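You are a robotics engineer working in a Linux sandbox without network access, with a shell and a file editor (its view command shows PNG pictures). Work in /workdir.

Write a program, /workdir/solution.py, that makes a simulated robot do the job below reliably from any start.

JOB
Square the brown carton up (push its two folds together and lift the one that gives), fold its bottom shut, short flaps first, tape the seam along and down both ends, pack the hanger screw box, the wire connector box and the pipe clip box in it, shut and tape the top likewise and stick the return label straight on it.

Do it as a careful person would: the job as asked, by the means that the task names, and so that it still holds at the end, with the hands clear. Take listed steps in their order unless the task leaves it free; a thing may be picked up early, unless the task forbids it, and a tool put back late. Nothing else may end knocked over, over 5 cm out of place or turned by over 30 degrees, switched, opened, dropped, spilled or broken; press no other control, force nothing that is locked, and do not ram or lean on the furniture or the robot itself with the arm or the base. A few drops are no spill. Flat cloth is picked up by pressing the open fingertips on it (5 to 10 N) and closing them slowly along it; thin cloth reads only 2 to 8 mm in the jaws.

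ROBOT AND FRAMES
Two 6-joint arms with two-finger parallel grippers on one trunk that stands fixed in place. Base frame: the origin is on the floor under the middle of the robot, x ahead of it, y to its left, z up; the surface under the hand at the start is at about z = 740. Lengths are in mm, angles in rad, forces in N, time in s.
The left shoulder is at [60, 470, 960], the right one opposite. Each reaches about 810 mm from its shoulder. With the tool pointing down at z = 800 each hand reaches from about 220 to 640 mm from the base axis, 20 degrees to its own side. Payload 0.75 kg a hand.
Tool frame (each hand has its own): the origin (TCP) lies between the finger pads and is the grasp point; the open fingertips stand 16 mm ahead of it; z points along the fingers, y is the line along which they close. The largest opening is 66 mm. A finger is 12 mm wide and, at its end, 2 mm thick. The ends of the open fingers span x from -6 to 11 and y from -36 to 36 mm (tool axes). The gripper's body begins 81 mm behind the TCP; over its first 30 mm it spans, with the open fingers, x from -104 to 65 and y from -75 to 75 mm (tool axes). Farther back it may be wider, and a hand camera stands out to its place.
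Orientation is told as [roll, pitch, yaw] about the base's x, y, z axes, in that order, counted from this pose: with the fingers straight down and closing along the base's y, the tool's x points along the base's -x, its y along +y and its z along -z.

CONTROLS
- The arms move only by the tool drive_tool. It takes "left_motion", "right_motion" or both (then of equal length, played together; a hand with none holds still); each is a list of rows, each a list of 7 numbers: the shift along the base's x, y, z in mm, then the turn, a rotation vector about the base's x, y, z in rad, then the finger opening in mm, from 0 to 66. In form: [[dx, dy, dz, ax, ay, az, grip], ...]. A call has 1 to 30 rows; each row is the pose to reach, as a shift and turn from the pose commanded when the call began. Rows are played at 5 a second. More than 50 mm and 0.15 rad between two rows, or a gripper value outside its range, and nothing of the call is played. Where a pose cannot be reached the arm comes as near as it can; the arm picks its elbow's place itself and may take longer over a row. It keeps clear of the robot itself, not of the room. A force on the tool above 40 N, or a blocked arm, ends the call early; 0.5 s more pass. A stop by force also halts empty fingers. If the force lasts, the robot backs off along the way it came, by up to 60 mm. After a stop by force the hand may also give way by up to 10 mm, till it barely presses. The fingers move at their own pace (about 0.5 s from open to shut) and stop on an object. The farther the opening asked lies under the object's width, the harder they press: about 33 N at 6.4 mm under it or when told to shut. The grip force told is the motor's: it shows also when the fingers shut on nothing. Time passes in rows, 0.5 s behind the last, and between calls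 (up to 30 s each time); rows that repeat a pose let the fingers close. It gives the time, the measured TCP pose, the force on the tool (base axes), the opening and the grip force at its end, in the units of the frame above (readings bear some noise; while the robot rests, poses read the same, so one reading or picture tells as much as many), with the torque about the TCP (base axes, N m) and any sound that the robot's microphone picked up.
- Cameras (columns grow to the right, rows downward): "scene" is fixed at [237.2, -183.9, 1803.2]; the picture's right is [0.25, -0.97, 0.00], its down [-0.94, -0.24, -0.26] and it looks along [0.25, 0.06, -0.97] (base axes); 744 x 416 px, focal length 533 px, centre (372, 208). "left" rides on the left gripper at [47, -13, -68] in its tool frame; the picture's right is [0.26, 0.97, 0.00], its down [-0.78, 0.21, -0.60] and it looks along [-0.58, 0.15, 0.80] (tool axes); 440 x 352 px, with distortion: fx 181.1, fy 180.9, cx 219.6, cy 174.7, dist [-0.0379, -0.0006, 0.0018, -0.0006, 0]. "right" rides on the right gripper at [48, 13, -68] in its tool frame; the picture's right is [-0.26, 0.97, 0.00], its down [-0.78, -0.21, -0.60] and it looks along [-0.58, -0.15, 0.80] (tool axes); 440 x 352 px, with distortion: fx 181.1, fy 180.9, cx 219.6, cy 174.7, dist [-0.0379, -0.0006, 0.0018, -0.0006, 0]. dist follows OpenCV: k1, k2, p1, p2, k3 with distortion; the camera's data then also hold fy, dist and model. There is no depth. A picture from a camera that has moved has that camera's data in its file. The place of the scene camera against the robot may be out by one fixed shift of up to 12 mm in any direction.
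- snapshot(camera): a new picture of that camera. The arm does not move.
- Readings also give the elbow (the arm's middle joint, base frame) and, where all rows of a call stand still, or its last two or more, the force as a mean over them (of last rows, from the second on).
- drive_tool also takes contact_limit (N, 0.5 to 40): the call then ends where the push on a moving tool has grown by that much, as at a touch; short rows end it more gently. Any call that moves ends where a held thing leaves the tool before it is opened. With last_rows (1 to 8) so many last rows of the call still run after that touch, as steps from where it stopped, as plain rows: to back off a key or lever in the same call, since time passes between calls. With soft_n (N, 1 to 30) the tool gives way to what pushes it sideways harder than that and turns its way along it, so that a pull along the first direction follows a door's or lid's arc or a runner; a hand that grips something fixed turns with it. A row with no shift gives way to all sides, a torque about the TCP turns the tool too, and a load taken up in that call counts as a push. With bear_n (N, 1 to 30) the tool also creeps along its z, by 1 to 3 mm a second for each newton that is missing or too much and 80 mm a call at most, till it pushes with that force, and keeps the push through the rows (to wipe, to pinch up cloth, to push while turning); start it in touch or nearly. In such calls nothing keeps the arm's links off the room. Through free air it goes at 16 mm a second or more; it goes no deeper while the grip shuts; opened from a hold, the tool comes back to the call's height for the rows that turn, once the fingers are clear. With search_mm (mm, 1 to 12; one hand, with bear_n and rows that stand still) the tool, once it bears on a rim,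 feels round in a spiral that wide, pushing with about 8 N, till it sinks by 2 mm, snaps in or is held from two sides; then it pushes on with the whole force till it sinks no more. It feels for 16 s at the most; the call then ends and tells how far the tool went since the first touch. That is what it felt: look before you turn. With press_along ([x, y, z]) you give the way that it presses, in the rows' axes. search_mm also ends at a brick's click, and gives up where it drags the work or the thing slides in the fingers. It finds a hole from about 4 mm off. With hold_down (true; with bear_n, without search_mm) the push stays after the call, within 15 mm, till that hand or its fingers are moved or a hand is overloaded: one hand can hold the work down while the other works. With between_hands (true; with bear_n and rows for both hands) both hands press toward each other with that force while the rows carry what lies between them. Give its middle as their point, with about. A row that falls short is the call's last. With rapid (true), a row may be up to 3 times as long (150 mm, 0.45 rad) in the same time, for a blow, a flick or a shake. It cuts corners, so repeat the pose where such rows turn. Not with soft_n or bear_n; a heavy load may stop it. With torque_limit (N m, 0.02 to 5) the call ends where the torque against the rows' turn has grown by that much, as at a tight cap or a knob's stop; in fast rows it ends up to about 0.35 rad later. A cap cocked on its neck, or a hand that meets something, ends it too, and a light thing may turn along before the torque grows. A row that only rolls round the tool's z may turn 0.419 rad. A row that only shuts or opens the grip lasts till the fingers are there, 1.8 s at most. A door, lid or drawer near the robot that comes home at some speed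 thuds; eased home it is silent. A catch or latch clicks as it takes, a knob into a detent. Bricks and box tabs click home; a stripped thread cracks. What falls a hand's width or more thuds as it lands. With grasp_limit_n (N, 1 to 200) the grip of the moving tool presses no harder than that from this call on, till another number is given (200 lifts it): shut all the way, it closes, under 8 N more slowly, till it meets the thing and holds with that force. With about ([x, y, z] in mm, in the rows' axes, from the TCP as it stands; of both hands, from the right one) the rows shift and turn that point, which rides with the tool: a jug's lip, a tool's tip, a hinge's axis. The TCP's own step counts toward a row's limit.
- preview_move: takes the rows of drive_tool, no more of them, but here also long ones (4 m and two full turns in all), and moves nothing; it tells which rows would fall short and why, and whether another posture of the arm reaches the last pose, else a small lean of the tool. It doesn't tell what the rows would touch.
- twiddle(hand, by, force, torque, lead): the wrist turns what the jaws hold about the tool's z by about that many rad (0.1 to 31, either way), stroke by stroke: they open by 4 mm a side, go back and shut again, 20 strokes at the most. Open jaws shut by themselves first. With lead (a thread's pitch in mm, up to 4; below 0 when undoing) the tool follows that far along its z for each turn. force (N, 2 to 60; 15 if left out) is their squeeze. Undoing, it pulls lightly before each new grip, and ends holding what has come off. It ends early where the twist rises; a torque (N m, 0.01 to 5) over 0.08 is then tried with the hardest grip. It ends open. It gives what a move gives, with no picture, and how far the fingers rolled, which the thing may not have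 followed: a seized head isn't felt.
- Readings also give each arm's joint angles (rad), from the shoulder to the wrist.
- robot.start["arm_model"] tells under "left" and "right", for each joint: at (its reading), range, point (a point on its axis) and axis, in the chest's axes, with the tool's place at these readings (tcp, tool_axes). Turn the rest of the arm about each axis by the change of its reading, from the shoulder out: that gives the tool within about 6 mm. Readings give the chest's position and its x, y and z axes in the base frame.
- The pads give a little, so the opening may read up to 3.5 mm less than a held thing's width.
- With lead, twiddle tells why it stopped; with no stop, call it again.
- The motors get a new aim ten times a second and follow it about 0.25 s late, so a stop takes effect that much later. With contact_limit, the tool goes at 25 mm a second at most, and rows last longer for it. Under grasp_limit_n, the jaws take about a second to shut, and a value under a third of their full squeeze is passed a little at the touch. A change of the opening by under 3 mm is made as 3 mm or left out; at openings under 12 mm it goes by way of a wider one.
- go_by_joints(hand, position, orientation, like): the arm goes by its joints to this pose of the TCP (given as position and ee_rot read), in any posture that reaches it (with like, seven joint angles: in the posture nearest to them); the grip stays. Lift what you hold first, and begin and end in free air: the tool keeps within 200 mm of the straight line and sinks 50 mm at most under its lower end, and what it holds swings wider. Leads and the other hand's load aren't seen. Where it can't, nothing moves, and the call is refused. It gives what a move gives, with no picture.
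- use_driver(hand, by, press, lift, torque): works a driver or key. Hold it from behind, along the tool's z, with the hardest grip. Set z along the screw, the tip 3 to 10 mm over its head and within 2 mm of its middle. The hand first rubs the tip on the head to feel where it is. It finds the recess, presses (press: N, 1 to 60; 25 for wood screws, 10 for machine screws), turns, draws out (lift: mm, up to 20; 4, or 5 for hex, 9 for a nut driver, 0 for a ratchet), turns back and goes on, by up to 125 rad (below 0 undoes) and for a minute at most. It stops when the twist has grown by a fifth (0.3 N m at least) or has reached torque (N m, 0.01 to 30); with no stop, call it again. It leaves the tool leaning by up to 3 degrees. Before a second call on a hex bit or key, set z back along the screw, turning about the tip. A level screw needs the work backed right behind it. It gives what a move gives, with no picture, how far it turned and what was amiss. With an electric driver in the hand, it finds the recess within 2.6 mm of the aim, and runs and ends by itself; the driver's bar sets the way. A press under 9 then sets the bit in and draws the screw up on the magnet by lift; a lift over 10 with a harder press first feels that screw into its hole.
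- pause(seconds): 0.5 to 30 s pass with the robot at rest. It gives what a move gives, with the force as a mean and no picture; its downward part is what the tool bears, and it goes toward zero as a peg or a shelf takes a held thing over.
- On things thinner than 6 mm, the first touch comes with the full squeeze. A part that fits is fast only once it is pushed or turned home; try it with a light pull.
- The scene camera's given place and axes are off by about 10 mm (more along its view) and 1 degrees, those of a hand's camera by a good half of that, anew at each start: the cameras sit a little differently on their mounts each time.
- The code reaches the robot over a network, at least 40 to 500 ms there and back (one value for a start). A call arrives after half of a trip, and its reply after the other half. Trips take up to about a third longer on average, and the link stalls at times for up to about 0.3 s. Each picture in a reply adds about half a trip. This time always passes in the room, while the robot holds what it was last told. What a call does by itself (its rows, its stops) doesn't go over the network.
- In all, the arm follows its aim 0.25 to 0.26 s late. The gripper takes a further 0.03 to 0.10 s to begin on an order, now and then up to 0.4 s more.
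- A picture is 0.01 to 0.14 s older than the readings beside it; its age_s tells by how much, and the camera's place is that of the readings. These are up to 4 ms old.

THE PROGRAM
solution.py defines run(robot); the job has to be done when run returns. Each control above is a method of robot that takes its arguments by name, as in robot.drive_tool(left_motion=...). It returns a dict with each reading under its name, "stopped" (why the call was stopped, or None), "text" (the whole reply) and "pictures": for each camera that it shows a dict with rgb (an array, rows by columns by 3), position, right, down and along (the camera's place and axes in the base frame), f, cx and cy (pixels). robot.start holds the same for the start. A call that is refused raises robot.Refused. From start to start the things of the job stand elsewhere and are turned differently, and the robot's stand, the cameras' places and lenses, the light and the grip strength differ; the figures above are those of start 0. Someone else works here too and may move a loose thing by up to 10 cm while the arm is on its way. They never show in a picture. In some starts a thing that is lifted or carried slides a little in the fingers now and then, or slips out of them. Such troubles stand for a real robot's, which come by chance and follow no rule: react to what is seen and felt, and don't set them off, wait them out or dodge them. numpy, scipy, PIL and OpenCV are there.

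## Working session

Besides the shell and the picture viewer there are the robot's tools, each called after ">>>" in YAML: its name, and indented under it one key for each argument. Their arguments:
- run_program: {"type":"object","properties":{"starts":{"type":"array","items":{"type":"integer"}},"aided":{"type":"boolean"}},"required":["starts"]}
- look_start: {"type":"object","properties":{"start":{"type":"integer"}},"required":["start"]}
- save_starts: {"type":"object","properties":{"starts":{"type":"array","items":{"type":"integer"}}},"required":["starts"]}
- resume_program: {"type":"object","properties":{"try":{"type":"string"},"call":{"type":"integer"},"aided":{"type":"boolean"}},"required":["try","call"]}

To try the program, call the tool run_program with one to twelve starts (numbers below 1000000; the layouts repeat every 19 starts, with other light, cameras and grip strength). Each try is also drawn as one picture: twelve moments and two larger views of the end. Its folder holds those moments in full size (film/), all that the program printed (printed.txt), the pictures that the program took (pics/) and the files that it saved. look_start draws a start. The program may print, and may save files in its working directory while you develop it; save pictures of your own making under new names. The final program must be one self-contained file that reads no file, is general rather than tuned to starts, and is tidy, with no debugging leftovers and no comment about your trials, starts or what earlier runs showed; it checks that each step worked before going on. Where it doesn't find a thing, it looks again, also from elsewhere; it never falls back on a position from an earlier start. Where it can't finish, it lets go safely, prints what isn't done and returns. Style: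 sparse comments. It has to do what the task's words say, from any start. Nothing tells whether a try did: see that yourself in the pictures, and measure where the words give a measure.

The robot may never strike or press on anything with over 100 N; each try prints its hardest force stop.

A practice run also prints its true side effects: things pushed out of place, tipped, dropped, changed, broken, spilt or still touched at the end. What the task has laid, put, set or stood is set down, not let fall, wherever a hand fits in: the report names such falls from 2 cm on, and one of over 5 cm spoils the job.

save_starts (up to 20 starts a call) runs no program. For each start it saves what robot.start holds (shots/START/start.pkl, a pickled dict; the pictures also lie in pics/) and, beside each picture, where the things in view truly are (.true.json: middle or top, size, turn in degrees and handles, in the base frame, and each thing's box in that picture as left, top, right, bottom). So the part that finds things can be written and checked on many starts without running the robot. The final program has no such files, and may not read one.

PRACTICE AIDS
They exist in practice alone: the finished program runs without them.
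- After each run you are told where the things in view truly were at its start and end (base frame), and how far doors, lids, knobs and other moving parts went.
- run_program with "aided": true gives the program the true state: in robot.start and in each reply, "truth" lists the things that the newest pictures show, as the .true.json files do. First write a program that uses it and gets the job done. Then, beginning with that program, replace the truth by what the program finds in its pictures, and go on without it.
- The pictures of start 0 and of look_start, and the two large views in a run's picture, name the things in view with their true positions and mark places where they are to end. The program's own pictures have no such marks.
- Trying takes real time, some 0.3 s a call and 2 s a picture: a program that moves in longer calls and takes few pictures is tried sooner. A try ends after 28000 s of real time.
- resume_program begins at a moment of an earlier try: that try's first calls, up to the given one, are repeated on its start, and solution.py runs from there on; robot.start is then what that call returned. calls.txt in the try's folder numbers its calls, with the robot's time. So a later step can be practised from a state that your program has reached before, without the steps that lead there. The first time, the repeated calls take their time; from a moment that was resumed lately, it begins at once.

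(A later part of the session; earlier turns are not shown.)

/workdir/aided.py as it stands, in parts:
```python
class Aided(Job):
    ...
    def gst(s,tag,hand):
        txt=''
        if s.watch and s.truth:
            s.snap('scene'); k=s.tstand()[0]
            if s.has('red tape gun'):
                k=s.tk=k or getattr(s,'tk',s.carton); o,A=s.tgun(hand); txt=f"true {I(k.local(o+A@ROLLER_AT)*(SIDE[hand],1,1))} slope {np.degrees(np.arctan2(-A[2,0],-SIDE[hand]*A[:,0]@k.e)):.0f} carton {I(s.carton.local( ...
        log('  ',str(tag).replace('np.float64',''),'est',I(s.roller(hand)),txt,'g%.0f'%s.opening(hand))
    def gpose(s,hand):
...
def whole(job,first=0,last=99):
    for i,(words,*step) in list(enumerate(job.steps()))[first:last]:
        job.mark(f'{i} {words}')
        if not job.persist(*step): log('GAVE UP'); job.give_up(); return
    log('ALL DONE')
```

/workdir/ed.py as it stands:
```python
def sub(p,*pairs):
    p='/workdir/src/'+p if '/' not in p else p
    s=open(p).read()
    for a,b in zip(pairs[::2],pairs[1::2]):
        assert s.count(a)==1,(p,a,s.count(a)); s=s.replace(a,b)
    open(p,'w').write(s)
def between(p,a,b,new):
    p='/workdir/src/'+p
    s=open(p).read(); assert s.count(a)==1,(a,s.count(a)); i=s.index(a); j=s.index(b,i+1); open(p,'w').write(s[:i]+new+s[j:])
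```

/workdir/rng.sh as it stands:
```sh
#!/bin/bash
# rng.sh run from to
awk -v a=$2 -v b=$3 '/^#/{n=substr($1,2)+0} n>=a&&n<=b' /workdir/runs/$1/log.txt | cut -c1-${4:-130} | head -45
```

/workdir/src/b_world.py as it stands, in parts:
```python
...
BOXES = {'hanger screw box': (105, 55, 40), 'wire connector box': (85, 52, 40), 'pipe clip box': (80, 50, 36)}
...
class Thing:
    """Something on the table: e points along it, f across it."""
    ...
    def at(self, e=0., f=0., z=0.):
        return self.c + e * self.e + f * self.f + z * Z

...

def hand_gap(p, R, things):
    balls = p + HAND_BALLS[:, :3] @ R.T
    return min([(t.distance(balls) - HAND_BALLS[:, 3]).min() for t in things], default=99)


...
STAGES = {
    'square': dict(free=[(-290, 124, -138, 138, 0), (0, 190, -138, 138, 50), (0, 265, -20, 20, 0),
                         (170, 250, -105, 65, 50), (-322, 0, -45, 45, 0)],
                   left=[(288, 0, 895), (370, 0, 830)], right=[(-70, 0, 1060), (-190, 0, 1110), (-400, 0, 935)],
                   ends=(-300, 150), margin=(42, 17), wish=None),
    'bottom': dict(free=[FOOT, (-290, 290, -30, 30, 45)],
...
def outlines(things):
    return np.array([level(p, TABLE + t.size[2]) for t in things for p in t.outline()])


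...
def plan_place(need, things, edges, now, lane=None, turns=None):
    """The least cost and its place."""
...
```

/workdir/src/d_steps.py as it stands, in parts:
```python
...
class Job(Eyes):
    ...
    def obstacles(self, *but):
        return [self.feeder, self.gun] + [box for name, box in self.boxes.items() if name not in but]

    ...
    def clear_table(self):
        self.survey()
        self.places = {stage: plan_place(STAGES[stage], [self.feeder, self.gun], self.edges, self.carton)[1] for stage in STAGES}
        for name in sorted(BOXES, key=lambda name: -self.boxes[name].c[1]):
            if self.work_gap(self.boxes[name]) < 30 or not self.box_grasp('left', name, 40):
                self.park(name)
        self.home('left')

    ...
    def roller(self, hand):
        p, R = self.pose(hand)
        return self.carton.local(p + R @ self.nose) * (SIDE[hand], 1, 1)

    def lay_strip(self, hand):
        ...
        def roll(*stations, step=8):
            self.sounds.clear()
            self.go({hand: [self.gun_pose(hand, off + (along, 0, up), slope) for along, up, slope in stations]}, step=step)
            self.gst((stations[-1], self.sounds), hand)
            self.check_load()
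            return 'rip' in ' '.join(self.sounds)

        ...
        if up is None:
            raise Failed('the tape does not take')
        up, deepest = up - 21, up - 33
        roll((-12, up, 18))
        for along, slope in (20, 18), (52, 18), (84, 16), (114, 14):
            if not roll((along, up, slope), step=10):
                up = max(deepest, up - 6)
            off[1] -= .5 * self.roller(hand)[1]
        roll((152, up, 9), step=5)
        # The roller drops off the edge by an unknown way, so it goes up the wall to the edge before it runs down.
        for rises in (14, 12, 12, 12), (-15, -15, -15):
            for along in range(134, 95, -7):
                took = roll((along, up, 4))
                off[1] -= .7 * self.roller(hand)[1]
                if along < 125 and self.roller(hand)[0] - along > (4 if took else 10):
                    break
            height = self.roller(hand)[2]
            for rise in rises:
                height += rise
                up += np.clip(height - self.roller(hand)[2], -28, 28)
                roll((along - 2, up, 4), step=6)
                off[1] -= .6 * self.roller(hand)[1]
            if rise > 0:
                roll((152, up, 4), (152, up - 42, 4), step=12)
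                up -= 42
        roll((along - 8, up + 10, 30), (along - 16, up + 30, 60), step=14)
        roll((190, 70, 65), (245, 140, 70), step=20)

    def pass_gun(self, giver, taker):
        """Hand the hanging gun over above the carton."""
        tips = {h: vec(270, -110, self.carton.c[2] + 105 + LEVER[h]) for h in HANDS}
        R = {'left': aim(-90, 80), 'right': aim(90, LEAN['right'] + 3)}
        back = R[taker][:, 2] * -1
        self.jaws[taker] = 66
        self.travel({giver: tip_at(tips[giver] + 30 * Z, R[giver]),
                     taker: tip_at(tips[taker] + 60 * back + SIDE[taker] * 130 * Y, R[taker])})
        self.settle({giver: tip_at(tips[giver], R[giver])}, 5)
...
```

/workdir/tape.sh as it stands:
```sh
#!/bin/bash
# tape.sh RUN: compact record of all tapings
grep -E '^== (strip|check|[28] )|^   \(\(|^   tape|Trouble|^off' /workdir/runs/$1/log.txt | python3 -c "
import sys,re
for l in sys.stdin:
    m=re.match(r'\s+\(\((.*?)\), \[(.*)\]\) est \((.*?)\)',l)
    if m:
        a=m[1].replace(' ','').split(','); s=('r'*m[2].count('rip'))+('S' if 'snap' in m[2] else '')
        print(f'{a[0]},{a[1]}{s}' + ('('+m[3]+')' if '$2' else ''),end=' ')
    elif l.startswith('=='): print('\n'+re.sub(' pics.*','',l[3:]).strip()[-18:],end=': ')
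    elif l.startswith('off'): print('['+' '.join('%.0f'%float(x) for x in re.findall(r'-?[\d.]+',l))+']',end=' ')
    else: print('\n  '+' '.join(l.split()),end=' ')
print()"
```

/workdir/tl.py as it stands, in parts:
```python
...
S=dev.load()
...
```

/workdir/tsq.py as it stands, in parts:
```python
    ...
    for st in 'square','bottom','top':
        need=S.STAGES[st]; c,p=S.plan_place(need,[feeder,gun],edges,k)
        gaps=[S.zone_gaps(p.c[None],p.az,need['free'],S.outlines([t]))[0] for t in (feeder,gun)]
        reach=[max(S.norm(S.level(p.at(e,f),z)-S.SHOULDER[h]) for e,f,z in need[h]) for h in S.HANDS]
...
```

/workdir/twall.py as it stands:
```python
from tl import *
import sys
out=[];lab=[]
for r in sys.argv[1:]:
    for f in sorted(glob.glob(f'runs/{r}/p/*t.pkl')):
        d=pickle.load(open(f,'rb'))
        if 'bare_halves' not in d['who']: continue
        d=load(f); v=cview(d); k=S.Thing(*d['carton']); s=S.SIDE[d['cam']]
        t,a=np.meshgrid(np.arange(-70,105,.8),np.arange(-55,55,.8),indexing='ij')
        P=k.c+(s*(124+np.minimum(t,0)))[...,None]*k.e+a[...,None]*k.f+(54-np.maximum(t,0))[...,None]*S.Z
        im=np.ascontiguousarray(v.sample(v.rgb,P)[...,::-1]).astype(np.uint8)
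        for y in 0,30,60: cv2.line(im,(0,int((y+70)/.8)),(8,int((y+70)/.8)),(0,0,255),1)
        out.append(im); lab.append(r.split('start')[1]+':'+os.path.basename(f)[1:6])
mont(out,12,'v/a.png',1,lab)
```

```bash
cd /workdir && cat > /tmp/e3.py <<'E'
import sys; sys.path.insert(0,'/workdir')
from ed import *
sub('b_world.py',"def hand_gap(",'''def gun_parts(gun):
    """Handle, frame and roll."""
    return [Thing(gun.at(e, f), gun.az, size) for e, f, size in ((-93, 17, (135, 32, 48)), (45, 18, (220, 95, 60)), (30, -6, (100, 112, 60)))]


def hand_gap(''')
sub('d_steps.py',"return [self.feeder, self.gun] + [box","return [self.feeder, *gun_parts(self.gun)] + [box",
"plan_place(STAGES[stage], [self.feeder, self.gun],","plan_place(STAGES[stage], self.obstacles(*BOXES),")
sub('/workdir/tsq.py',"S.plan_place(need,[feeder,gun],edges,k)","S.plan_place(need,[feeder,*S.gun_parts(gun)],edges,k)","S.outlines([t]))[0] for t in (feeder,gun)","S.outlines(t))[0] for t in ([feeder],S.gun_parts(gun))")
E
python3 /tmp/e3.py && python3 tsq.py | cut -c1-75
```

```text
0 288 [ 513 -283] 90  |    64 (395,-280,95) g38,47 r561,425 |     0 (400,-6
1 276 [ 456 -156] 75  |    19 (405,-170,95) g41,43 r481,432 |     0 (395,-6
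2 232 [ 446 -211] 85  |    28 (380,-220,90) g35,34 r518,381 |     3 (370,-6
3 280 [ 560 -323] 96  |   131 (390,-290,95) g39,99 r567,426 |     0 (395,-6
4 280 [ 452 -374] 87  |    57 (370,-300,95) g45,99 r565,414 |     0 (390,-6
5 328 [ 520 -165] 90  |    54 (435,-200,90) g31,33 r539,437 |    93 (425,-4
6 184 [ 380 -302] 98  |  2981 (330,-320,95) g8,4 r563,394 |   169 (360,40,8
7 226 [ 490 -387] 108  |   662 (330,-310,90) g17,90 r565,362 |     6 (355,-
8 326 [ 449 -309] 101  |    49 (365,-290,90) g33,57 r566,377 |  3303 (365,-
9 290 [ 460 -228] 94  |    25 (385,-220,90) g44,37 r521,385 |   125 (390,-8
10 286 [ 555 -251] 85  |   161 (360,-240,90) g35,35 r522,354 |    99 (385,-
11 342 [ 451 -205] 97  |     1 (445,-210,90) g48,39 r553,441 |   333 (430,-
12 284 [ 536 -283] 77  |   148 (375,-290,100) g33,36 r549,441 |    21 (390,
13 278 [ 450 -238] 95  |    14 (400,-260,90) g38,59 r561,390 |     0 (395,-
14 274 [ 449 -261] 76  |   341 (350,-280,95) g18,22 r537,387 |  1140 (355,-
15 274 [ 418 -253] 114  |     7 (385,-230,90) g42,42 r529,380 |     0 (395,
16 234 [ 420 -265] 90  |    69 (350,-300,90) g31,27 r566,371 |    81 (345,-
17 286 [ 511 -265] 99  |   120 (375,-290,100) g33,33 r549,441 |    28 (390,
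18 328 [ 520 -165] 90  |    54 (435,-200,90) g31,33 r539,437 |    93 (425,-
```

>>> resume_program:
  try: "107_start13"
  call: 516
  aided: true

```text
start 13: the program ran to its end; ended at 1110 s after 91 calls; force stops 0; side effects: none; picture: runs/110_start13/film.png
truly, at the start (base frame, mm): brown carton middle [450.0, -238.0, 742.0], turned -85.0 degrees; hanger screw box middle [342.0, 116.0, 760.0], turned 77.0 degrees; brown carton inside top [406.0, -242.0, 828.0], turned -85.0 degrees; wire connector box middle [474.0, 124.0, 760.0], turned 95.0 degrees; pipe clip box middle [354.0, -37.0, 758.0], turned 9.0 degrees; return label middle [605.0, 19.0, 815.0], turned -66.0 degrees; brown carton left bottom flap middle [357.0, -211.0, 749.0], turned to 0.0 degrees (shut 90.0, open 0.0); brown carton front bottom flap middle [357.0, -246.0, 742.0], turned to 0.0 degrees (shut 90.0, open 0.0); brown carton left wall middle [447.0, -203.0, 749.0], turned to 2.0 degrees (shut 90.0, open 0.0); brown carton back bottom flap middle [372.0, -415.0, 752.0], turned to 0.0 degrees (shut 90.0, open 0.0); brown carton left top flap middle [536.0, -195.0, 749.0], turned to 0.0 degrees (shut 90.0, open 0.0); brown carton front top flap middle [543.0, -229.0, 742.0], turned to 0.0 degrees (shut 90.0, open 0.0); brown carton back wall middle [465.0, -407.0, 752.0], turned to 178.0 degrees (shut 90.0, open 0.0); brown carton back top flap middle [559.0, -399.0, 752.0], turned to 0.0 degrees (shut 90.0, open 0.0); label feeder middle [628.0, 29.0, 777.0], turned -66.0 degrees
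truly, at the end (base frame, mm): brown carton middle [496.0, 6.0, 792.0], turned -91.0 degrees; return label middle [605.0, 19.0, 815.0], turned -66.0 degrees
truly, parts that move: brown carton left bottom flap turns from 90 (shut) to 0 (open) degrees: 0 at the start, 0 to 0 on the way, 0 at the end; brown carton front bottom flap turns from 90 (shut) to 0 (open) degrees: 0 at the start, 0 to 0 on the way, 0 at the end; brown carton left wall turns from 90 (shut) to 0 (open) degrees: 2 at the start, 2 to 88.9 on the way, 88.9 at the end; brown carton back bottom flap turns from 90 (shut) to 0 (open) degrees: 0 at the start, 0 to 0 on the way, 0 at the end; brown carton left top flap turns from 90 (shut) to 0 (open) degrees: 0 at the start, 0 to 98.5 on the way, 98.5 at the end; brown carton front top flap turns from 90 (shut) to 0 (open) degrees: 0 at the start, 0 to 90.3 on the way, 90.3 at the end; brown carton back wall turns from 90 (shut) to 0 (open) degrees: 178 at the start, 91.1 to 178 on the way, 91.1 at the end; brown carton back top flap turns from 90 (shut) to 0 (open) degrees: 0 at the start, 0 to 90.3 on the way, 90.3 at the end
```

```bash
cd /workdir && grep -v '^  standing\|^  lying' runs/110_start13/log.txt | cut -c1-130 | sed -n '7,95p' | awk '/^#/{h=$0; next} {print $0 "   | " h}' | sed 's/carton (/c(/; s/slope /s/' | cut -c1-175; python3 twall.py 110_start13
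```

```text
   held share 0.35 [ 27.5  20.  -14.1  -4.2]   | 
off [-7.3  1.2 17.4] [119.2 -45.1 235.8]   | 
   ((-12, 60, 18), []) est (-13,-1,60) true (-5,-10,80) s21 c(2,3) g22   | #523 R(393,-220,987) lag(1,1,7) F(2,-1,2) g22
   ((-12, 50, 18), []) est (-14,-3,51) true (-6,-11,72) s20 c(2,3) g22   | #525 R(393,-219,977) lag(3,1,8) F(1,-1,2) g22
   ((-12, 40, 18), []) est (-16,-2,46) true (-8,-11,67) s19 c(2,3) g22   | #527 R(393,-218,969) lag(2,0,6) F(1,-0,2) g22
   ((-12, 30, 18), []) est (-20,0,46) true (-11,-10,68) s18 c(2,3) g22   | #529 R(395,-218,963) lag(0,-0,1) F(1,-1,4) g22
   ((-12, 20, 18), ['rip']) est (-20,1,40) true (-13,-7,68) s16 c(2,3) g22   | #531 R(396,-219,955) lag(-1,1,-0) F(0,1,5) g22 {'heard': 'rip'}
   ((-12, -1, 18), ['rip']) est (-23,2,25) true (-21,-7,66) s11 c(2,3) g23   | #533 R(397,-218,936) lag(-2,0,-2) F(2,0,6) g23 {'heard': 'rip'}
   ((20, -1, 18), ['rip']) est (7,-1,19) true (7,-7,65) s10 c(2,3) g23   | #535 R(394,-248,931) lag(0,-3,3) F(7,4,-3) g23 {'heard': 'rip'}
   ((52, -1, 18), ['rip']) est (40,-0,20) true (39,-5,68) s10 c(2,3) g23   | #537 R(395,-281,931) lag(-1,-2,3) F(7,3,-3) g23 {'heard': 'rip'}
   ((84, -1, 16), ['rip']) est (74,0,20) true (75,-5,66) s8 c(2,3) g23   | #539 R(393,-318,925) lag(-0,-0,-0) F(1,1,5) g23 {'heard': 'rip'}
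   ((114, -1, 14), ['rip']) est (104,-2,21) true (106,-6,66) s7 c(2,3) g23   | #541 R(390,-352,916) lag(2,-0,0) F(-5,3,6) g23 {'heard': 'rip'}
   ((152, -1, 9), []) est (144,-3,5) true (162,4,5) s15 c(2,3) g23   | #543 R(388,-397,889) lag(3,-1,5) F(-4,3,1) g23
   ((134, -1, 4), []) est (128,-3,5) true (145,3,3) s10 c(2,3) g23   | #545 R(387,-387,867) lag(4,1,5) F(-4,1,3) g23
   ((127, -1, 4), ['snap, rip']) est (123,3,6) true (142,10,4) s10 c(2,3) g23   | #547 R(391,-383,868) lag(3,2,5) F(-5,-1,1) g23 {'heard': 'snap, rip'}
   ((120, -1, 4), []) est (123,12,5) true (142,17,2) s11 c(2,3) g23   | #549 R(395,-382,868) lag(-3,8,5) F(2,-6,-2) g23
   ((113, -1, 4), []) est (123,13,2) true (142,19,-2) s12 c(2,3) g23   | #551 R(389,-380,866) lag(-5,14,7) F(2,-10,-3) g23
   ((106, -1, 4), []) est (122,14,-1) true (142,18,-4) s12 c(2,3) g23   | #553 R(384,-379,865) lag(-9,20,8) F(2,-14,-6) g23
   ((104, (13.0), 4), ['snap, rip']) est (122,9,7) true (143,13,1) s13 c(2,3) g23   | #555 R(376,-377,877) lag(-10,20,10) F(5,-12,-16) g23 {'heard': 'snap, rip'}
   ((104, (30.736054714959096), 4), ['snap, rip']) est (122,4,21) true (142,8,17) s14 c(2,3) g23   | #557 R(370,-375,895) lag(-10,19,10) F(6,-12,-16) g23 {'heard': 'snap, rip'
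   ((104, (46.15506106519388), 4), []) est (122,0,35) true (141,5,31) s14 c(2,3) g23   | #559 R(368,-375,910) lag(-10,18,10) F(5,-12,-16) g23
   ((104, (59.65252013146642), 4), ['rip']) est (122,-3,49) true (142,1,44) s14 c(2,3) g23   | #561 R(367,-375,923) lag(-9,19,10) F(6,-12,-16) g23 {'heard': 'rip'}
   ((152, (17.652520131466417), 4), []) est (144,-37,26) true (163,-31,20) s11 c(2,3) g23   | #563 R(353,-402,887) lag(4,-2,4) F(-3,3,2) g23
   ((134, (17.652520131466417), 4), []) est (129,-31,27) true (147,-25,23) s10 c(2,3) g23   | #565 R(358,-388,888) lag(0,1,4) F(3,-2,-2) g23
   ((127, (17.652520131466417), 4), []) est (122,-11,25) true (141,-5,21) s11 c(2,3) g23   | #567 R(378,-381,887) lag(3,1,5) F(-5,-0,2) g23
   ((120, (17.652520131466417), 4), ['rip']) est (122,4,23) true (142,10,18) s12 c(2,3) g23   | #569 R(387,-380,887) lag(2,7,5) F(-6,-5,2) g23 {'heard': 'rip'}
   ((113, (17.652520131466417), 4), []) est (122,13,22) true (141,19,18) s12 c(2,3) g23   | #571 R(391,-380,886) lag(-5,14,5) F(1,-10,-2) g23
   ((106, (17.652520131466417), 4), []) est (122,14,18) true (141,17,15) s12 c(2,3) g23   | #573 R(385,-379,884) lag(-8,20,7) F(3,-14,-7) g23
   ((104, (2.6525201314664173), 4), []) est (122,11,4) true (141,17,1) s12 c(2,3) g23   | #575 R(379,-378,872) lag(-12,21,4) F(4,-13,1) g23
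   ((104, (-12.558111075188322), 4), ['snap, rip']) est (122,6,-12) true (142,9,-16) s13 c(2,3) g23   | #577 R(373,-377,857) lag(-12,21,4) F(5,-13,1) g23 {'heard': 'snap, rip'
   ((104, (-27.484736364507285), 4), ['rip']) est (122,2,-27) true (141,6,-29) s12 c(2,3) g23   | #579 R(367,-377,841) lag(-10,20,5) F(-2,-11,1) g23 {'heard': 'rip'}
   ((90, (2.5152636354927154), 60), ['snap']) est (121,-23,0) true (145,-31,12) s71 c(2,3) g24   | #581 R(369,-193,1051) lag(-9,26,27) F(-4,-14,-5) g24 {'heard': 'snap'}
   ((245, 140, 70), []) est (243,-41,145) true (262,-36,159) s77 c(2,3) g23   | #583 R(357,-285,1202) lag(2,1,11) F(-6,-3,-12) g23
== pass1 @call 584 pics 116 clock 1060 real 134 cpu 2   | #583 R(357,-285,1202) lag(2,1,11) F(-6,-3,-12) g23
== back @call 587 pics 116 clock 1068 real 143 cpu 2   | #586 L(286,467,1076) lag(-9,-13,3) F(1,-0,-5) g66
   held share 0.55 [22.9 21.5 -2.1 -4.5]   | #589 R(359,-285,1204) lag(-0,0,10) F(1,1,-0) g23
   share 0.65 [ 427.4 -714.3    4.2]   | #599 R(419,-712,893) lag(6,-2,7) F(-8,6,1) g56
   gun off by [-5.7  0.7  0. ] 0.9   | #599 R(419,-712,893) lag(6,-2,7) F(-8,6,1) g56
   tape 1 [18 17 14 13  8  1  0  0  0  1  1  1  0  0  0  0]   | #604 L(409,222,895) lag(14,12,13) F(-0,1,4) g66 R(400,-212,895) lag(3,-1,6) F(0,-2,4) g66
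   tape 1 [46 46 44 40 25  7  1  1  1  0  0  1  1  2  2  3]   | #604 L(409,222,895) lag(14,12,13) F(-0,1,4) g66 R(400,-212,895) lag(3,-1,6) F(0,-2,4) g66
   tape -1 [18 20 21 22 24 25 26 26 26 28 27 26  0  0  0  0]   | #604 L(409,222,895) lag(14,12,13) F(-0,1,4) g66 R(400,-212,895) lag(3,-1,6) F(0,-2,4) g66
   tape -1 [60 63 63 63 63 64 63 64 64 65 64 64 40 39 38 39]   | #604 L(409,222,895) lag(14,12,13) F(-0,1,4) g66 R(400,-212,895) lag(3,-1,6) F(0,-2,4) g66
['left']   | #607 L(290,469,1082) lag(-13,-12,-3) F(0,-0,-6) g66 R(290,-470,1082) lag(-1,4,5) F(2,-0,-4) g66
```

View /workdir/v/a.png

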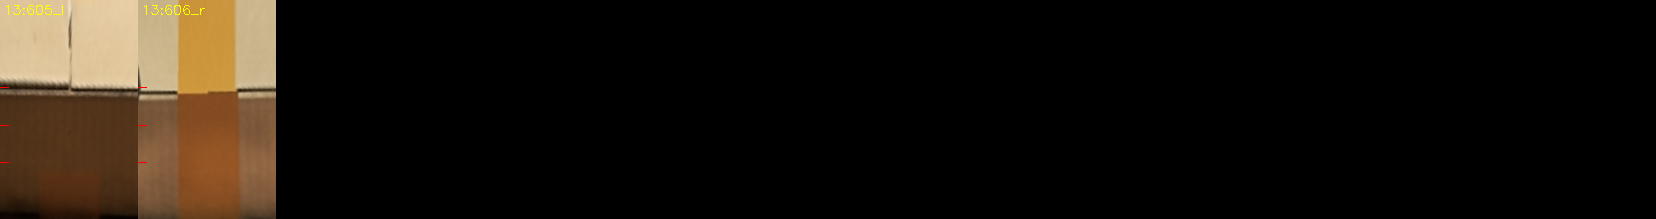

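```bash
cd /workdir && for s in 4 5 6 13 16 17; do ./tape.sh 107_start$s 1 | grep 'strip' | sed -E 's/^(strip.) @call ([0-9]+):.*(152,[^ ]*)/\1 \3/' | cut -c1-150 | head -4; done
```

```text
strip1 152,19r(143,-1,29) 135,19(128,0,29) 126,19(125,4,26) 117,19(123,8,23) 108,19(121,11,23) 105,-11(118,6,-2) 87,19S(109,-11,22) 245,140(242,-17,15
strip2 @call 304: 
strip1 152,9(145,-0,13) 135,9(130,1,14) 126,9(122,-0,11) 117,9r(119,4,10) 108,9(116,6,7) 99,9(115,9,7) 96,-21(114,9,-17) 78,9S(120,-0,-1) 245,140(240,
strip2 152,19r(150,-1,34) 135,19(133,-2,33) 126,19r(133,6,31) 117,19(130,12,31) 114,-11r(122,0,2) 96,19S(119,-6,21) 245,140(245,-13,154) 
strip1 152,19r(144,-6,26) 135,19(130,-3,26) 126,19(126,5,28) 117,19(124,12,25) 108,19(124,15,21) 105,-11(123,11,-7) 87,19rS(118,-14,13) 245,140S(241,-
strip2 152,19r(146,-5,31) 135,19(134,-1,30) 126,19r(133,9,29) 117,19(131,13,28) 114,-11rrS(127,6,0) 96,19S(122,-10,16) 245,140(242,-20,139) 
strip1 152,9(146,-3,27) 135,9(131,-3,26) 126,9rS(125,-1,20) 117,9(119,5,17) 108,9(114,10,15) 99,9(105,9,13) 96,-21(102,6,-14) 78,9(95,-6,13) 245,140S(
strip2 152,19r(147,-2,30) 135,19(134,-0,30) 126,19(131,3,28) 117,19r(129,6,26) 114,-11(127,6,1) 96,19S(113,-1,20) 245,140(240,-6,149) 
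strip1 152,13r(150,-0,17) 135,13(133,-5,17) 126,13(125,-2,12) 117,13(122,8,10) 108,13(113,7,11) 99,13(103,-1,10) 96,-17(103,4,-19) 78,13S(93,-3,8) 245
strip2 152,19r(147,-2,31) 135,19(135,-1,31) 126,19(131,3,29) 117,19r(129,6,25) 114,-11(127,5,1) 96,19S(115,-1,19) 245,140(243,-6,150) 
strip1 152,29(145,-1,36) 135,29(133,0,35) 126,29r(130,8,32) 117,29(124,5,29) 108,29(122,9,28) 105,-1r(120,7,2) 87,29S(118,-8,20) 245,140(241,-17,148) 
strip2 152,29r(148,-1,38) 135,29(135,-1,37) 126,29r(134,7,36) 117,29(131,10,34) 114,-1(124,1,5) 96,29S(118,-4,26) 245,140(245,-13,148) 
strip1 152,-1(146,-2,5) 135,-1(132,1,6) 126,-1(122,1,8) 117,-1(122,10,5) 108,-1(122,15,0) 105,-31(121,12,-29) 87,-1rS(120,1,0) 245,140S(244,-24,145) 
strip2 152,33r(146,-6,38) 135,33(135,-1,38) 126,33r(134,9,40) 117,33(130,11,38) 114,3rrS(129,7,8) 96,33rS(126,-10,24) 245,140(244,-19,136) 
strip1 152,19(144,0,24) 135,19(131,-1,24) 126,19(122,-1,23) 117,19r(120,7,20) 108,19(118,12,19) 99,19(115,13,17) 96,-11(111,4,-11) 78,19S(104,-12,10) 
strip2 152,19r(149,-2,24) 135,19(133,-1,24) 126,19r(130,4,21) 117,19(126,10,18) 108,19(114,-2,16) 99,19(107,-4,15) 96,-11(106,3,-14) 78,19(98,7,13) 24
strip1 152,19r(144,0,28) 135,19(131,3,28) 126,19(122,2,27) 117,19r(123,11,22) 108,19rS(122,14,20) 105,-11r(121,11,-8) 87,19rS(111,-17,13) 245,140(240,
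strip2 152,19rr(147,-2,27) 135,19(132,-5,25) 126,19r(129,6,24) 117,19(124,12,22) 108,19(114,5,22) 99,19(106,2,21) 96,-11rS(105,-2,-9) 78,19S(98,-11,13
strip1 152,29(146,-1,36) 135,29(132,-1,35) 126,29(129,6,31) 117,29r(125,6,29) 108,29(123,8,30) 105,-1(121,8,3) 87,29S(112,-8,24) 245,140(242,-15,148) 
strip2 152,29(148,-2,34) 135,29(132,-4,35) 126,29r(130,5,32) 117,29r(127,12,31) 108,29(117,2,26) 99,29(104,-3,27) 96,-1(104,3,2) 78,29S(98,-4,21) 245,
strip1 152,19rr(145,-2,29) 135,19(130,-0,28) 126,19(128,9,28) 117,19(125,10,24) 108,19(125,13,20) 105,-11(123,10,-7) 87,19rS(108,-21,16) 245,140(243,-
strip2 152,33(146,-4,39) 135,33r(135,3,39) 126,33(135,10,37) 117,33(132,10,33) 114,3rrS(131,8,7) 96,33rrS(125,-9,25) 245,140(243,-21,139) 
```

```bash
cd /workdir && cat > /tmp/e4.py <<'E'
import sys; sys.path.insert(0,'/workdir')
from ed import *
between('d_steps.py',"        roll((152, up, 9), step=5)\n","    def pass_gun",'''        roll((152, up, 9), step=5)
        # Off the edge the roller drops, and against the wall it swerves away from the robot.
        off[1] -= self.roller(hand)[1] + 7
        up += 36 - self.roller(hand)[2]
        roll((141, up, 4))
        took = False
        for along in range(135, 100, -6):
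            heard = roll((along, up, 4))
            if took or (along < 125 and self.roller(hand)[0] - along > 10):
                break
            took = heard
        for height in 48, 32, 16, 2:
            off[1] -= .6 * self.roller(hand)[1]
            up += np.clip(height - self.roller(hand)[2], -25, 25)
            roll((along - 1, up, 4), step=6)
        roll((along - 6, up + 10, 30), (along - 12, up + 25, 60), step=14)
        roll((190, 70, 65), (245, 140, 70), step=20)

''')
sub('/workdir/aided.py',"log('  ',str(tag).replace('np.float64',''),","log('  ',str((tuple(round(x) for x in tag[0]),tag[1])),")
E
python3 /tmp/e4.py; cat > cfg.py <<'E'
exec(open('/workdir/aided.py').read())
import os
def main(s):
    if s.stepname.startswith('1'): whole(s,1,3)
    else: whole(s)
E
```

```text
(no output)
```

>>> resume_program:
  try: "109_start8"
  call: 103
  aided: true

```text
start 8: the program ran to its end; ended at 718 s after 260 calls; force stops 5, the hardest at 53 N; side effects: rt clips on the floor; rt carton left top is still touched; picture: runs/111_start8/film.png
truly, at the start (base frame, mm): brown carton middle [449.0, -309.0, 742.0], turned -79.0 degrees; hanger screw box middle [378.0, 168.0, 760.0], turned -101.0 degrees; brown carton inside top [405.0, -318.0, 828.0], turned -79.0 degrees; wire connector box middle [445.0, 16.0, 760.0], turned -90.0 degrees; pipe clip box middle [391.0, -130.0, 758.0], turned -4.0 degrees; return label middle [531.0, -9.0, 815.0], turned -96.0 degrees; brown carton front bottom flap middle [357.0, -327.0, 742.0], turned to 0.0 degrees (shut 90.0, open 0.0); brown carton left bottom flap middle [353.0, -292.0, 749.0], turned to 0.0 degrees (shut 90.0, open 0.0); brown carton left wall middle [442.0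, -274.0, 749.0], turned to 2.0 degrees (shut 90.0, open 0.0); brown carton back bottom flap middle [390.0, -494.0, 752.0], turned to 0.0 degrees (shut 90.0, open 0.0); brown carton back wall middle [482.0, -475.0, 752.0], turned to 178.0 degrees (shut 90.0, open 0.0); brown carton left top flap middle [530.0, -256.0, 749.0], turned to 0.0 degrees (shut 90.0, open 0.0); brown carton front top flap middle [541.0, -290.0, 742.0], turned to 0.0 degrees (shut 90.0, open 0.0); brown carton back top flap middle [574.0, -457.0, 752.0], turned to 0.0 degrees (shut 90.0, open 0.0); label feeder middle [557.0, -11.0, 777.0], turned -96.0 degrees; red tape gun middle [527.0, -723.0, 769.0], turned 23.0 degrees
truly, at the end (base frame, mm): brown carton middle [80.0, 271.0, 152.0], turned -16.0 degrees; hanger screw box middle [512.0, 326.0, 760.0], turned -14.0 degrees; brown carton inside top [113.0, 221.0, 76.0], turned -16.0 degrees; wire connector box middle [492.0, 219.0, 760.0], turned -90.0 degrees; pipe clip box middle [471.0, 541.0, 25.0], turned 152.0 degrees; return label middle [531.0, -9.0, 815.0], turned -96.0 degrees
truly, parts that move: brown carton front bottom flap turns from 90 (shut) to 0 (open) degrees: 0 at the start, -1.5 to 0.9 on the way, -1.4 at the end; brown carton left bottom flap turns from 90 (shut) to 0 (open) degrees: 0 at the start, 0 to 3.5 on the way, 0.6 at the end; brown carton left wall turns from 90 (shut) to 0 (open) degrees: 2 at the start, 2 to 113.1 on the way, 33.4 at the end; brown carton back bottom flap turns from 90 (shut) to 0 (open) degrees: 0 at the start, -0.6 to 0.4 on the way, 0.1 at the end; brown carton back wall turns from 90 (shut) to 0 (open) degrees: 178 at the start, 66.9 to 178 on the way, 146.6 at the end; brown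 carton left top flap turns from 90 (shut) to 0 (open) degrees: 0 at the start, -0.4 to 0.5 on the way, -0 at the end; brown carton front top flap turns from 90 (shut) to 0 (open) degrees: 0 at the start, -0.2 to 6.5 on the way, 0 at the end; brown carton back top flap turns from 90 (shut) to 0 (open) degrees: 0 at the start, 0 to 1.6 on the way, 0.9 at the end
```

```bash
cd /workdir && ./rng.sh 111_start8 103 170 140; ./rng.sh 111_start8 142 190 140 | tail -32
```

```text
#105 R(452,-318,786) lag(-2,10,-2) F(3,0,4) g66
  lying (448,-306,744) 102 ang 2 [2.0] err (-1,3,1)
#107 R(452,-318,770) lag(-2,1,13) F(-1,-1,14) g66 bear5
#108 R(452,-318,770) lag(-1,0,-0) F(-0,-0,10) g66 bear5
#109 R(421,-317,770) lag(-16,7,0) F(12,-1,13) g66 bear10
#110 R(405,-309,770) lag(-16,5,0) F(12,-1,11) g66 bear8
DRAG ['right'] (400,-300,0) 102.1
#111 R(384,-308,872) lag(23,-5,18) F(0,-1,-8) g66
#112 R(276,-466,1078) lag(14,-12,11) F(1,-0,-5) g66
  lying (396,-298,744) 104 ang 2 [2.0] err (-1,1,-0)
flat [232, 339]
#115 L(358,-147,775) lag(-2,-7,12) F(1,-1,3) g0 R(470,-607,781) lag(-2,4,1) F(2,-1,4) g66
#116 L(358,-149,760) lag(4,-7,13) F(-6,9,6) g0 R(471,-608,771) lag(4,1,2) F(2,-1,3) g66
#117 L(360,-151,763) lag(4,-7,17) F(-6,9,3) g0 R(470,-607,768) lag(6,-0,4) F(-7,3,4) g66
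  lying (395,-297,744) 104 ang 2 [2.0] err (-1,2,0)
#119 L(361,-154,751) lag(2,-4,29) F(-3,4,7) g0 bear3
#120 L(361,-155,750) lag(2,-4,0) F(-6,10,10) g0 bear3
#121 L(368,-168,750) lag(-2,-8,0) F(-9,17,10) g0 bear1
#122 L(369,-169,750) lag(-2,-6,0) F(-8,15,11) g0 bear6
#123 R(471,-607,758) lag(5,-0,13) F(-12,5,10) g65 bear3
#124 R(471,-607,758) lag(5,-0,-0) F(-10,4,8) g65 bear3
#125 R(460,-589,758) lag(5,26,5) F(13,-15,0) g65 bear1
#126 R(459,-589,758) lag(6,25,0) F(13,-15,-1) g65 bear10
#127 R(459,-589,773) lag(12,3,6) F(9,-14,-4) g65 bear10
#128 R(458,-587,793) lag(13,2,6) F(10,-13,-6) g65 bear10
#129 R(456,-585,813) lag(14,1,6) F(8,-12,-5) g66 bear10
#130 R(442,-579,852) lag(10,13,2) F(11,-17,-1) g66 bear7
#131 R(434,-567,892) lag(12,27,1) F(11,-25,4) g66 bear7
#132 R(429,-563,901) lag(7,62,18) F(-9,4,-2) g66 bear7 !!stopped in row 4 (right hand): the arm was blocked; the commanded pose
#133 R(429,-465,912) lag(-3,7,23) F(4,-6,8) g65 bear7
#134 R(417,-417,907) lag(-3,4,11) F(9,-2,1) g66 bear7
#135 R(419,-419,862) lag(-5,5,45) F(3,-2,5) g66 bear16
#136 R(420,-425,818) lag(-6,10,44) F(2,-6,5) g66 bear16
#137 L(354,-91,849) lag(2,3,10) F(8,-11,-7) g0
#138 L(295,463,1105) lag(-2,8,-19) F(6,0,4) g0
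#140 R(412,-388,775) lag(-2,2,23) F(2,-0,5) g66 bear18
     102 [-87.2  -5.6  15.8] [-88.6  -6.5  54.8]
#141 R(409,-373,757) lag(-7,20,7) F(-3,-2,4) g66 bear14 !!stopped in row 4 (right hand): the force on the tool passed its limit 
     114 [-72.1  -5.   -1.9] [-53.8  -6.5  43.5]
#142 R(409,-374,757) lag(-11,40,-16) F(-7,-1,1) g66 bear10 !!stopped in row 4 (right hand): the force on the tool passed its limit 
     125 [-72.7  -4.9  -1.8] [-24.6  -6.5  27. ]
#143 R(409,-374,757) lag(-13,49,-17) F(-8,-0,2) g66 bear9 !!stopped in row 4 (right hand): the force on the tool passed its limit 
     134 [-73.4  -5.1  -1.7] [-3.4 -6.5  9.5]
#144 R(410,-375,757) lag(-1,1,0) F(-12,-3,20) g66 bear12
#146 R(409,-392,770) lag(5,-2,16) F(-1,1,-8) g66 bear3
#152 R(354,-97,782) lag(1,14,4) F(0,2,3) g66
  lying (350,-85,744) 104 ang 9 [6.2] err (-2,1,1)
#154 R(355,-97,768) lag(1,3,14) F(-0,1,7) g66 bear5
#155 R(355,-97,768) lag(2,3,-0) F(-1,0,9) g66 bear5
#156 R(404,-310,770) lag(5,-6,-2) F(-13,-2,20) g65 bear10
#157 R(407,-312,770) lag(6,-6,-0) F(-10,-1,11) g65 bear8
DRAG ['right'] (405,-300,0) 103.2
#158 R(405,-323,875) lag(4,8,14) F(0,0,-7) g66
#159 R(294,-475,1081) lag(-4,-1,8) F(0,-0,-4) g66
  lying (400,-297,744) 102 ang 6 [2.0] err (-4,6,0)
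flat [133, 452]
#162 L(366,-148,774) lag(-1,-5,12) F(0,-1,3) g0 R(467,-609,781) lag(-4,5,2) F(1,-1,3) g66
#163 L(367,-147,761) lag(3,-5,12) F(-6,10,6) g0 R(468,-608,770) lag(0,0,3) F(2,-1,4) g66
#164 L(369,-151,766) lag(3,-4,12) F(-7,11,5) g0 R(467,-608,768) lag(1,-1,5) F(2,-1,3) g66
  lying (401,-300,744) 102 ang 3 [2.0] err (-3,3,0)
#166 L(369,-153,750) lag(3,-2,28) F(-4,7,8) g0 bear3
#167 L(369,-154,750) lag(2,-2,0) F(-5,6,7) g0 bear3
#168 L(378,-170,750) lag(-3,-7,1) F(-10,16,7) g0 bear1
#169 L(379,-172,750) lag(-3,-4,0) F(-9,16,10) g0 bear6
#170 R(465,-608,758) lag(3,-0,14) F(-5,1,10) g65 bear3
#171 R(465,-608,758) lag(3,-0,0) F(-6,1,7) g65 bear3
#172 R(453,-592,758) lag(5,28,5) F(11,-16,1) g65 bear1
#173 R(453,-592,758) lag(6,27,0) F(9,-14,-0) g65 bear10
#174 R(453,-590,773) lag(11,1,5) F(10,-14,-5) g65 bear10
#175 R(452,-587,794) lag(11,-1,5) F(9,-12,-4) g65 bear10
#176 R(453,-580,814) lag(10,-4,5) F(8,-10,-4) g66 bear10
#177 R(445,-561,852) lag(5,-1,3) F(12,-10,-0) g66 bear7
#178 R(439,-523,885) lag(4,-7,3) F(11,-7,4) g66 bear7
#179 R(431,-483,906) lag(3,-7,1) F(10,-7,7) g66 bear7
#180 R(421,-436,913) lag(5,-13,5) F(7,-3,1) g66 bear7
#181 R(412,-402,901) lag(4,-6,14) F(11,-4,-1) g66 bear7
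#182 R(416,-414,869) lag(-0,6,33) F(3,-11,8) g66 bear16
```

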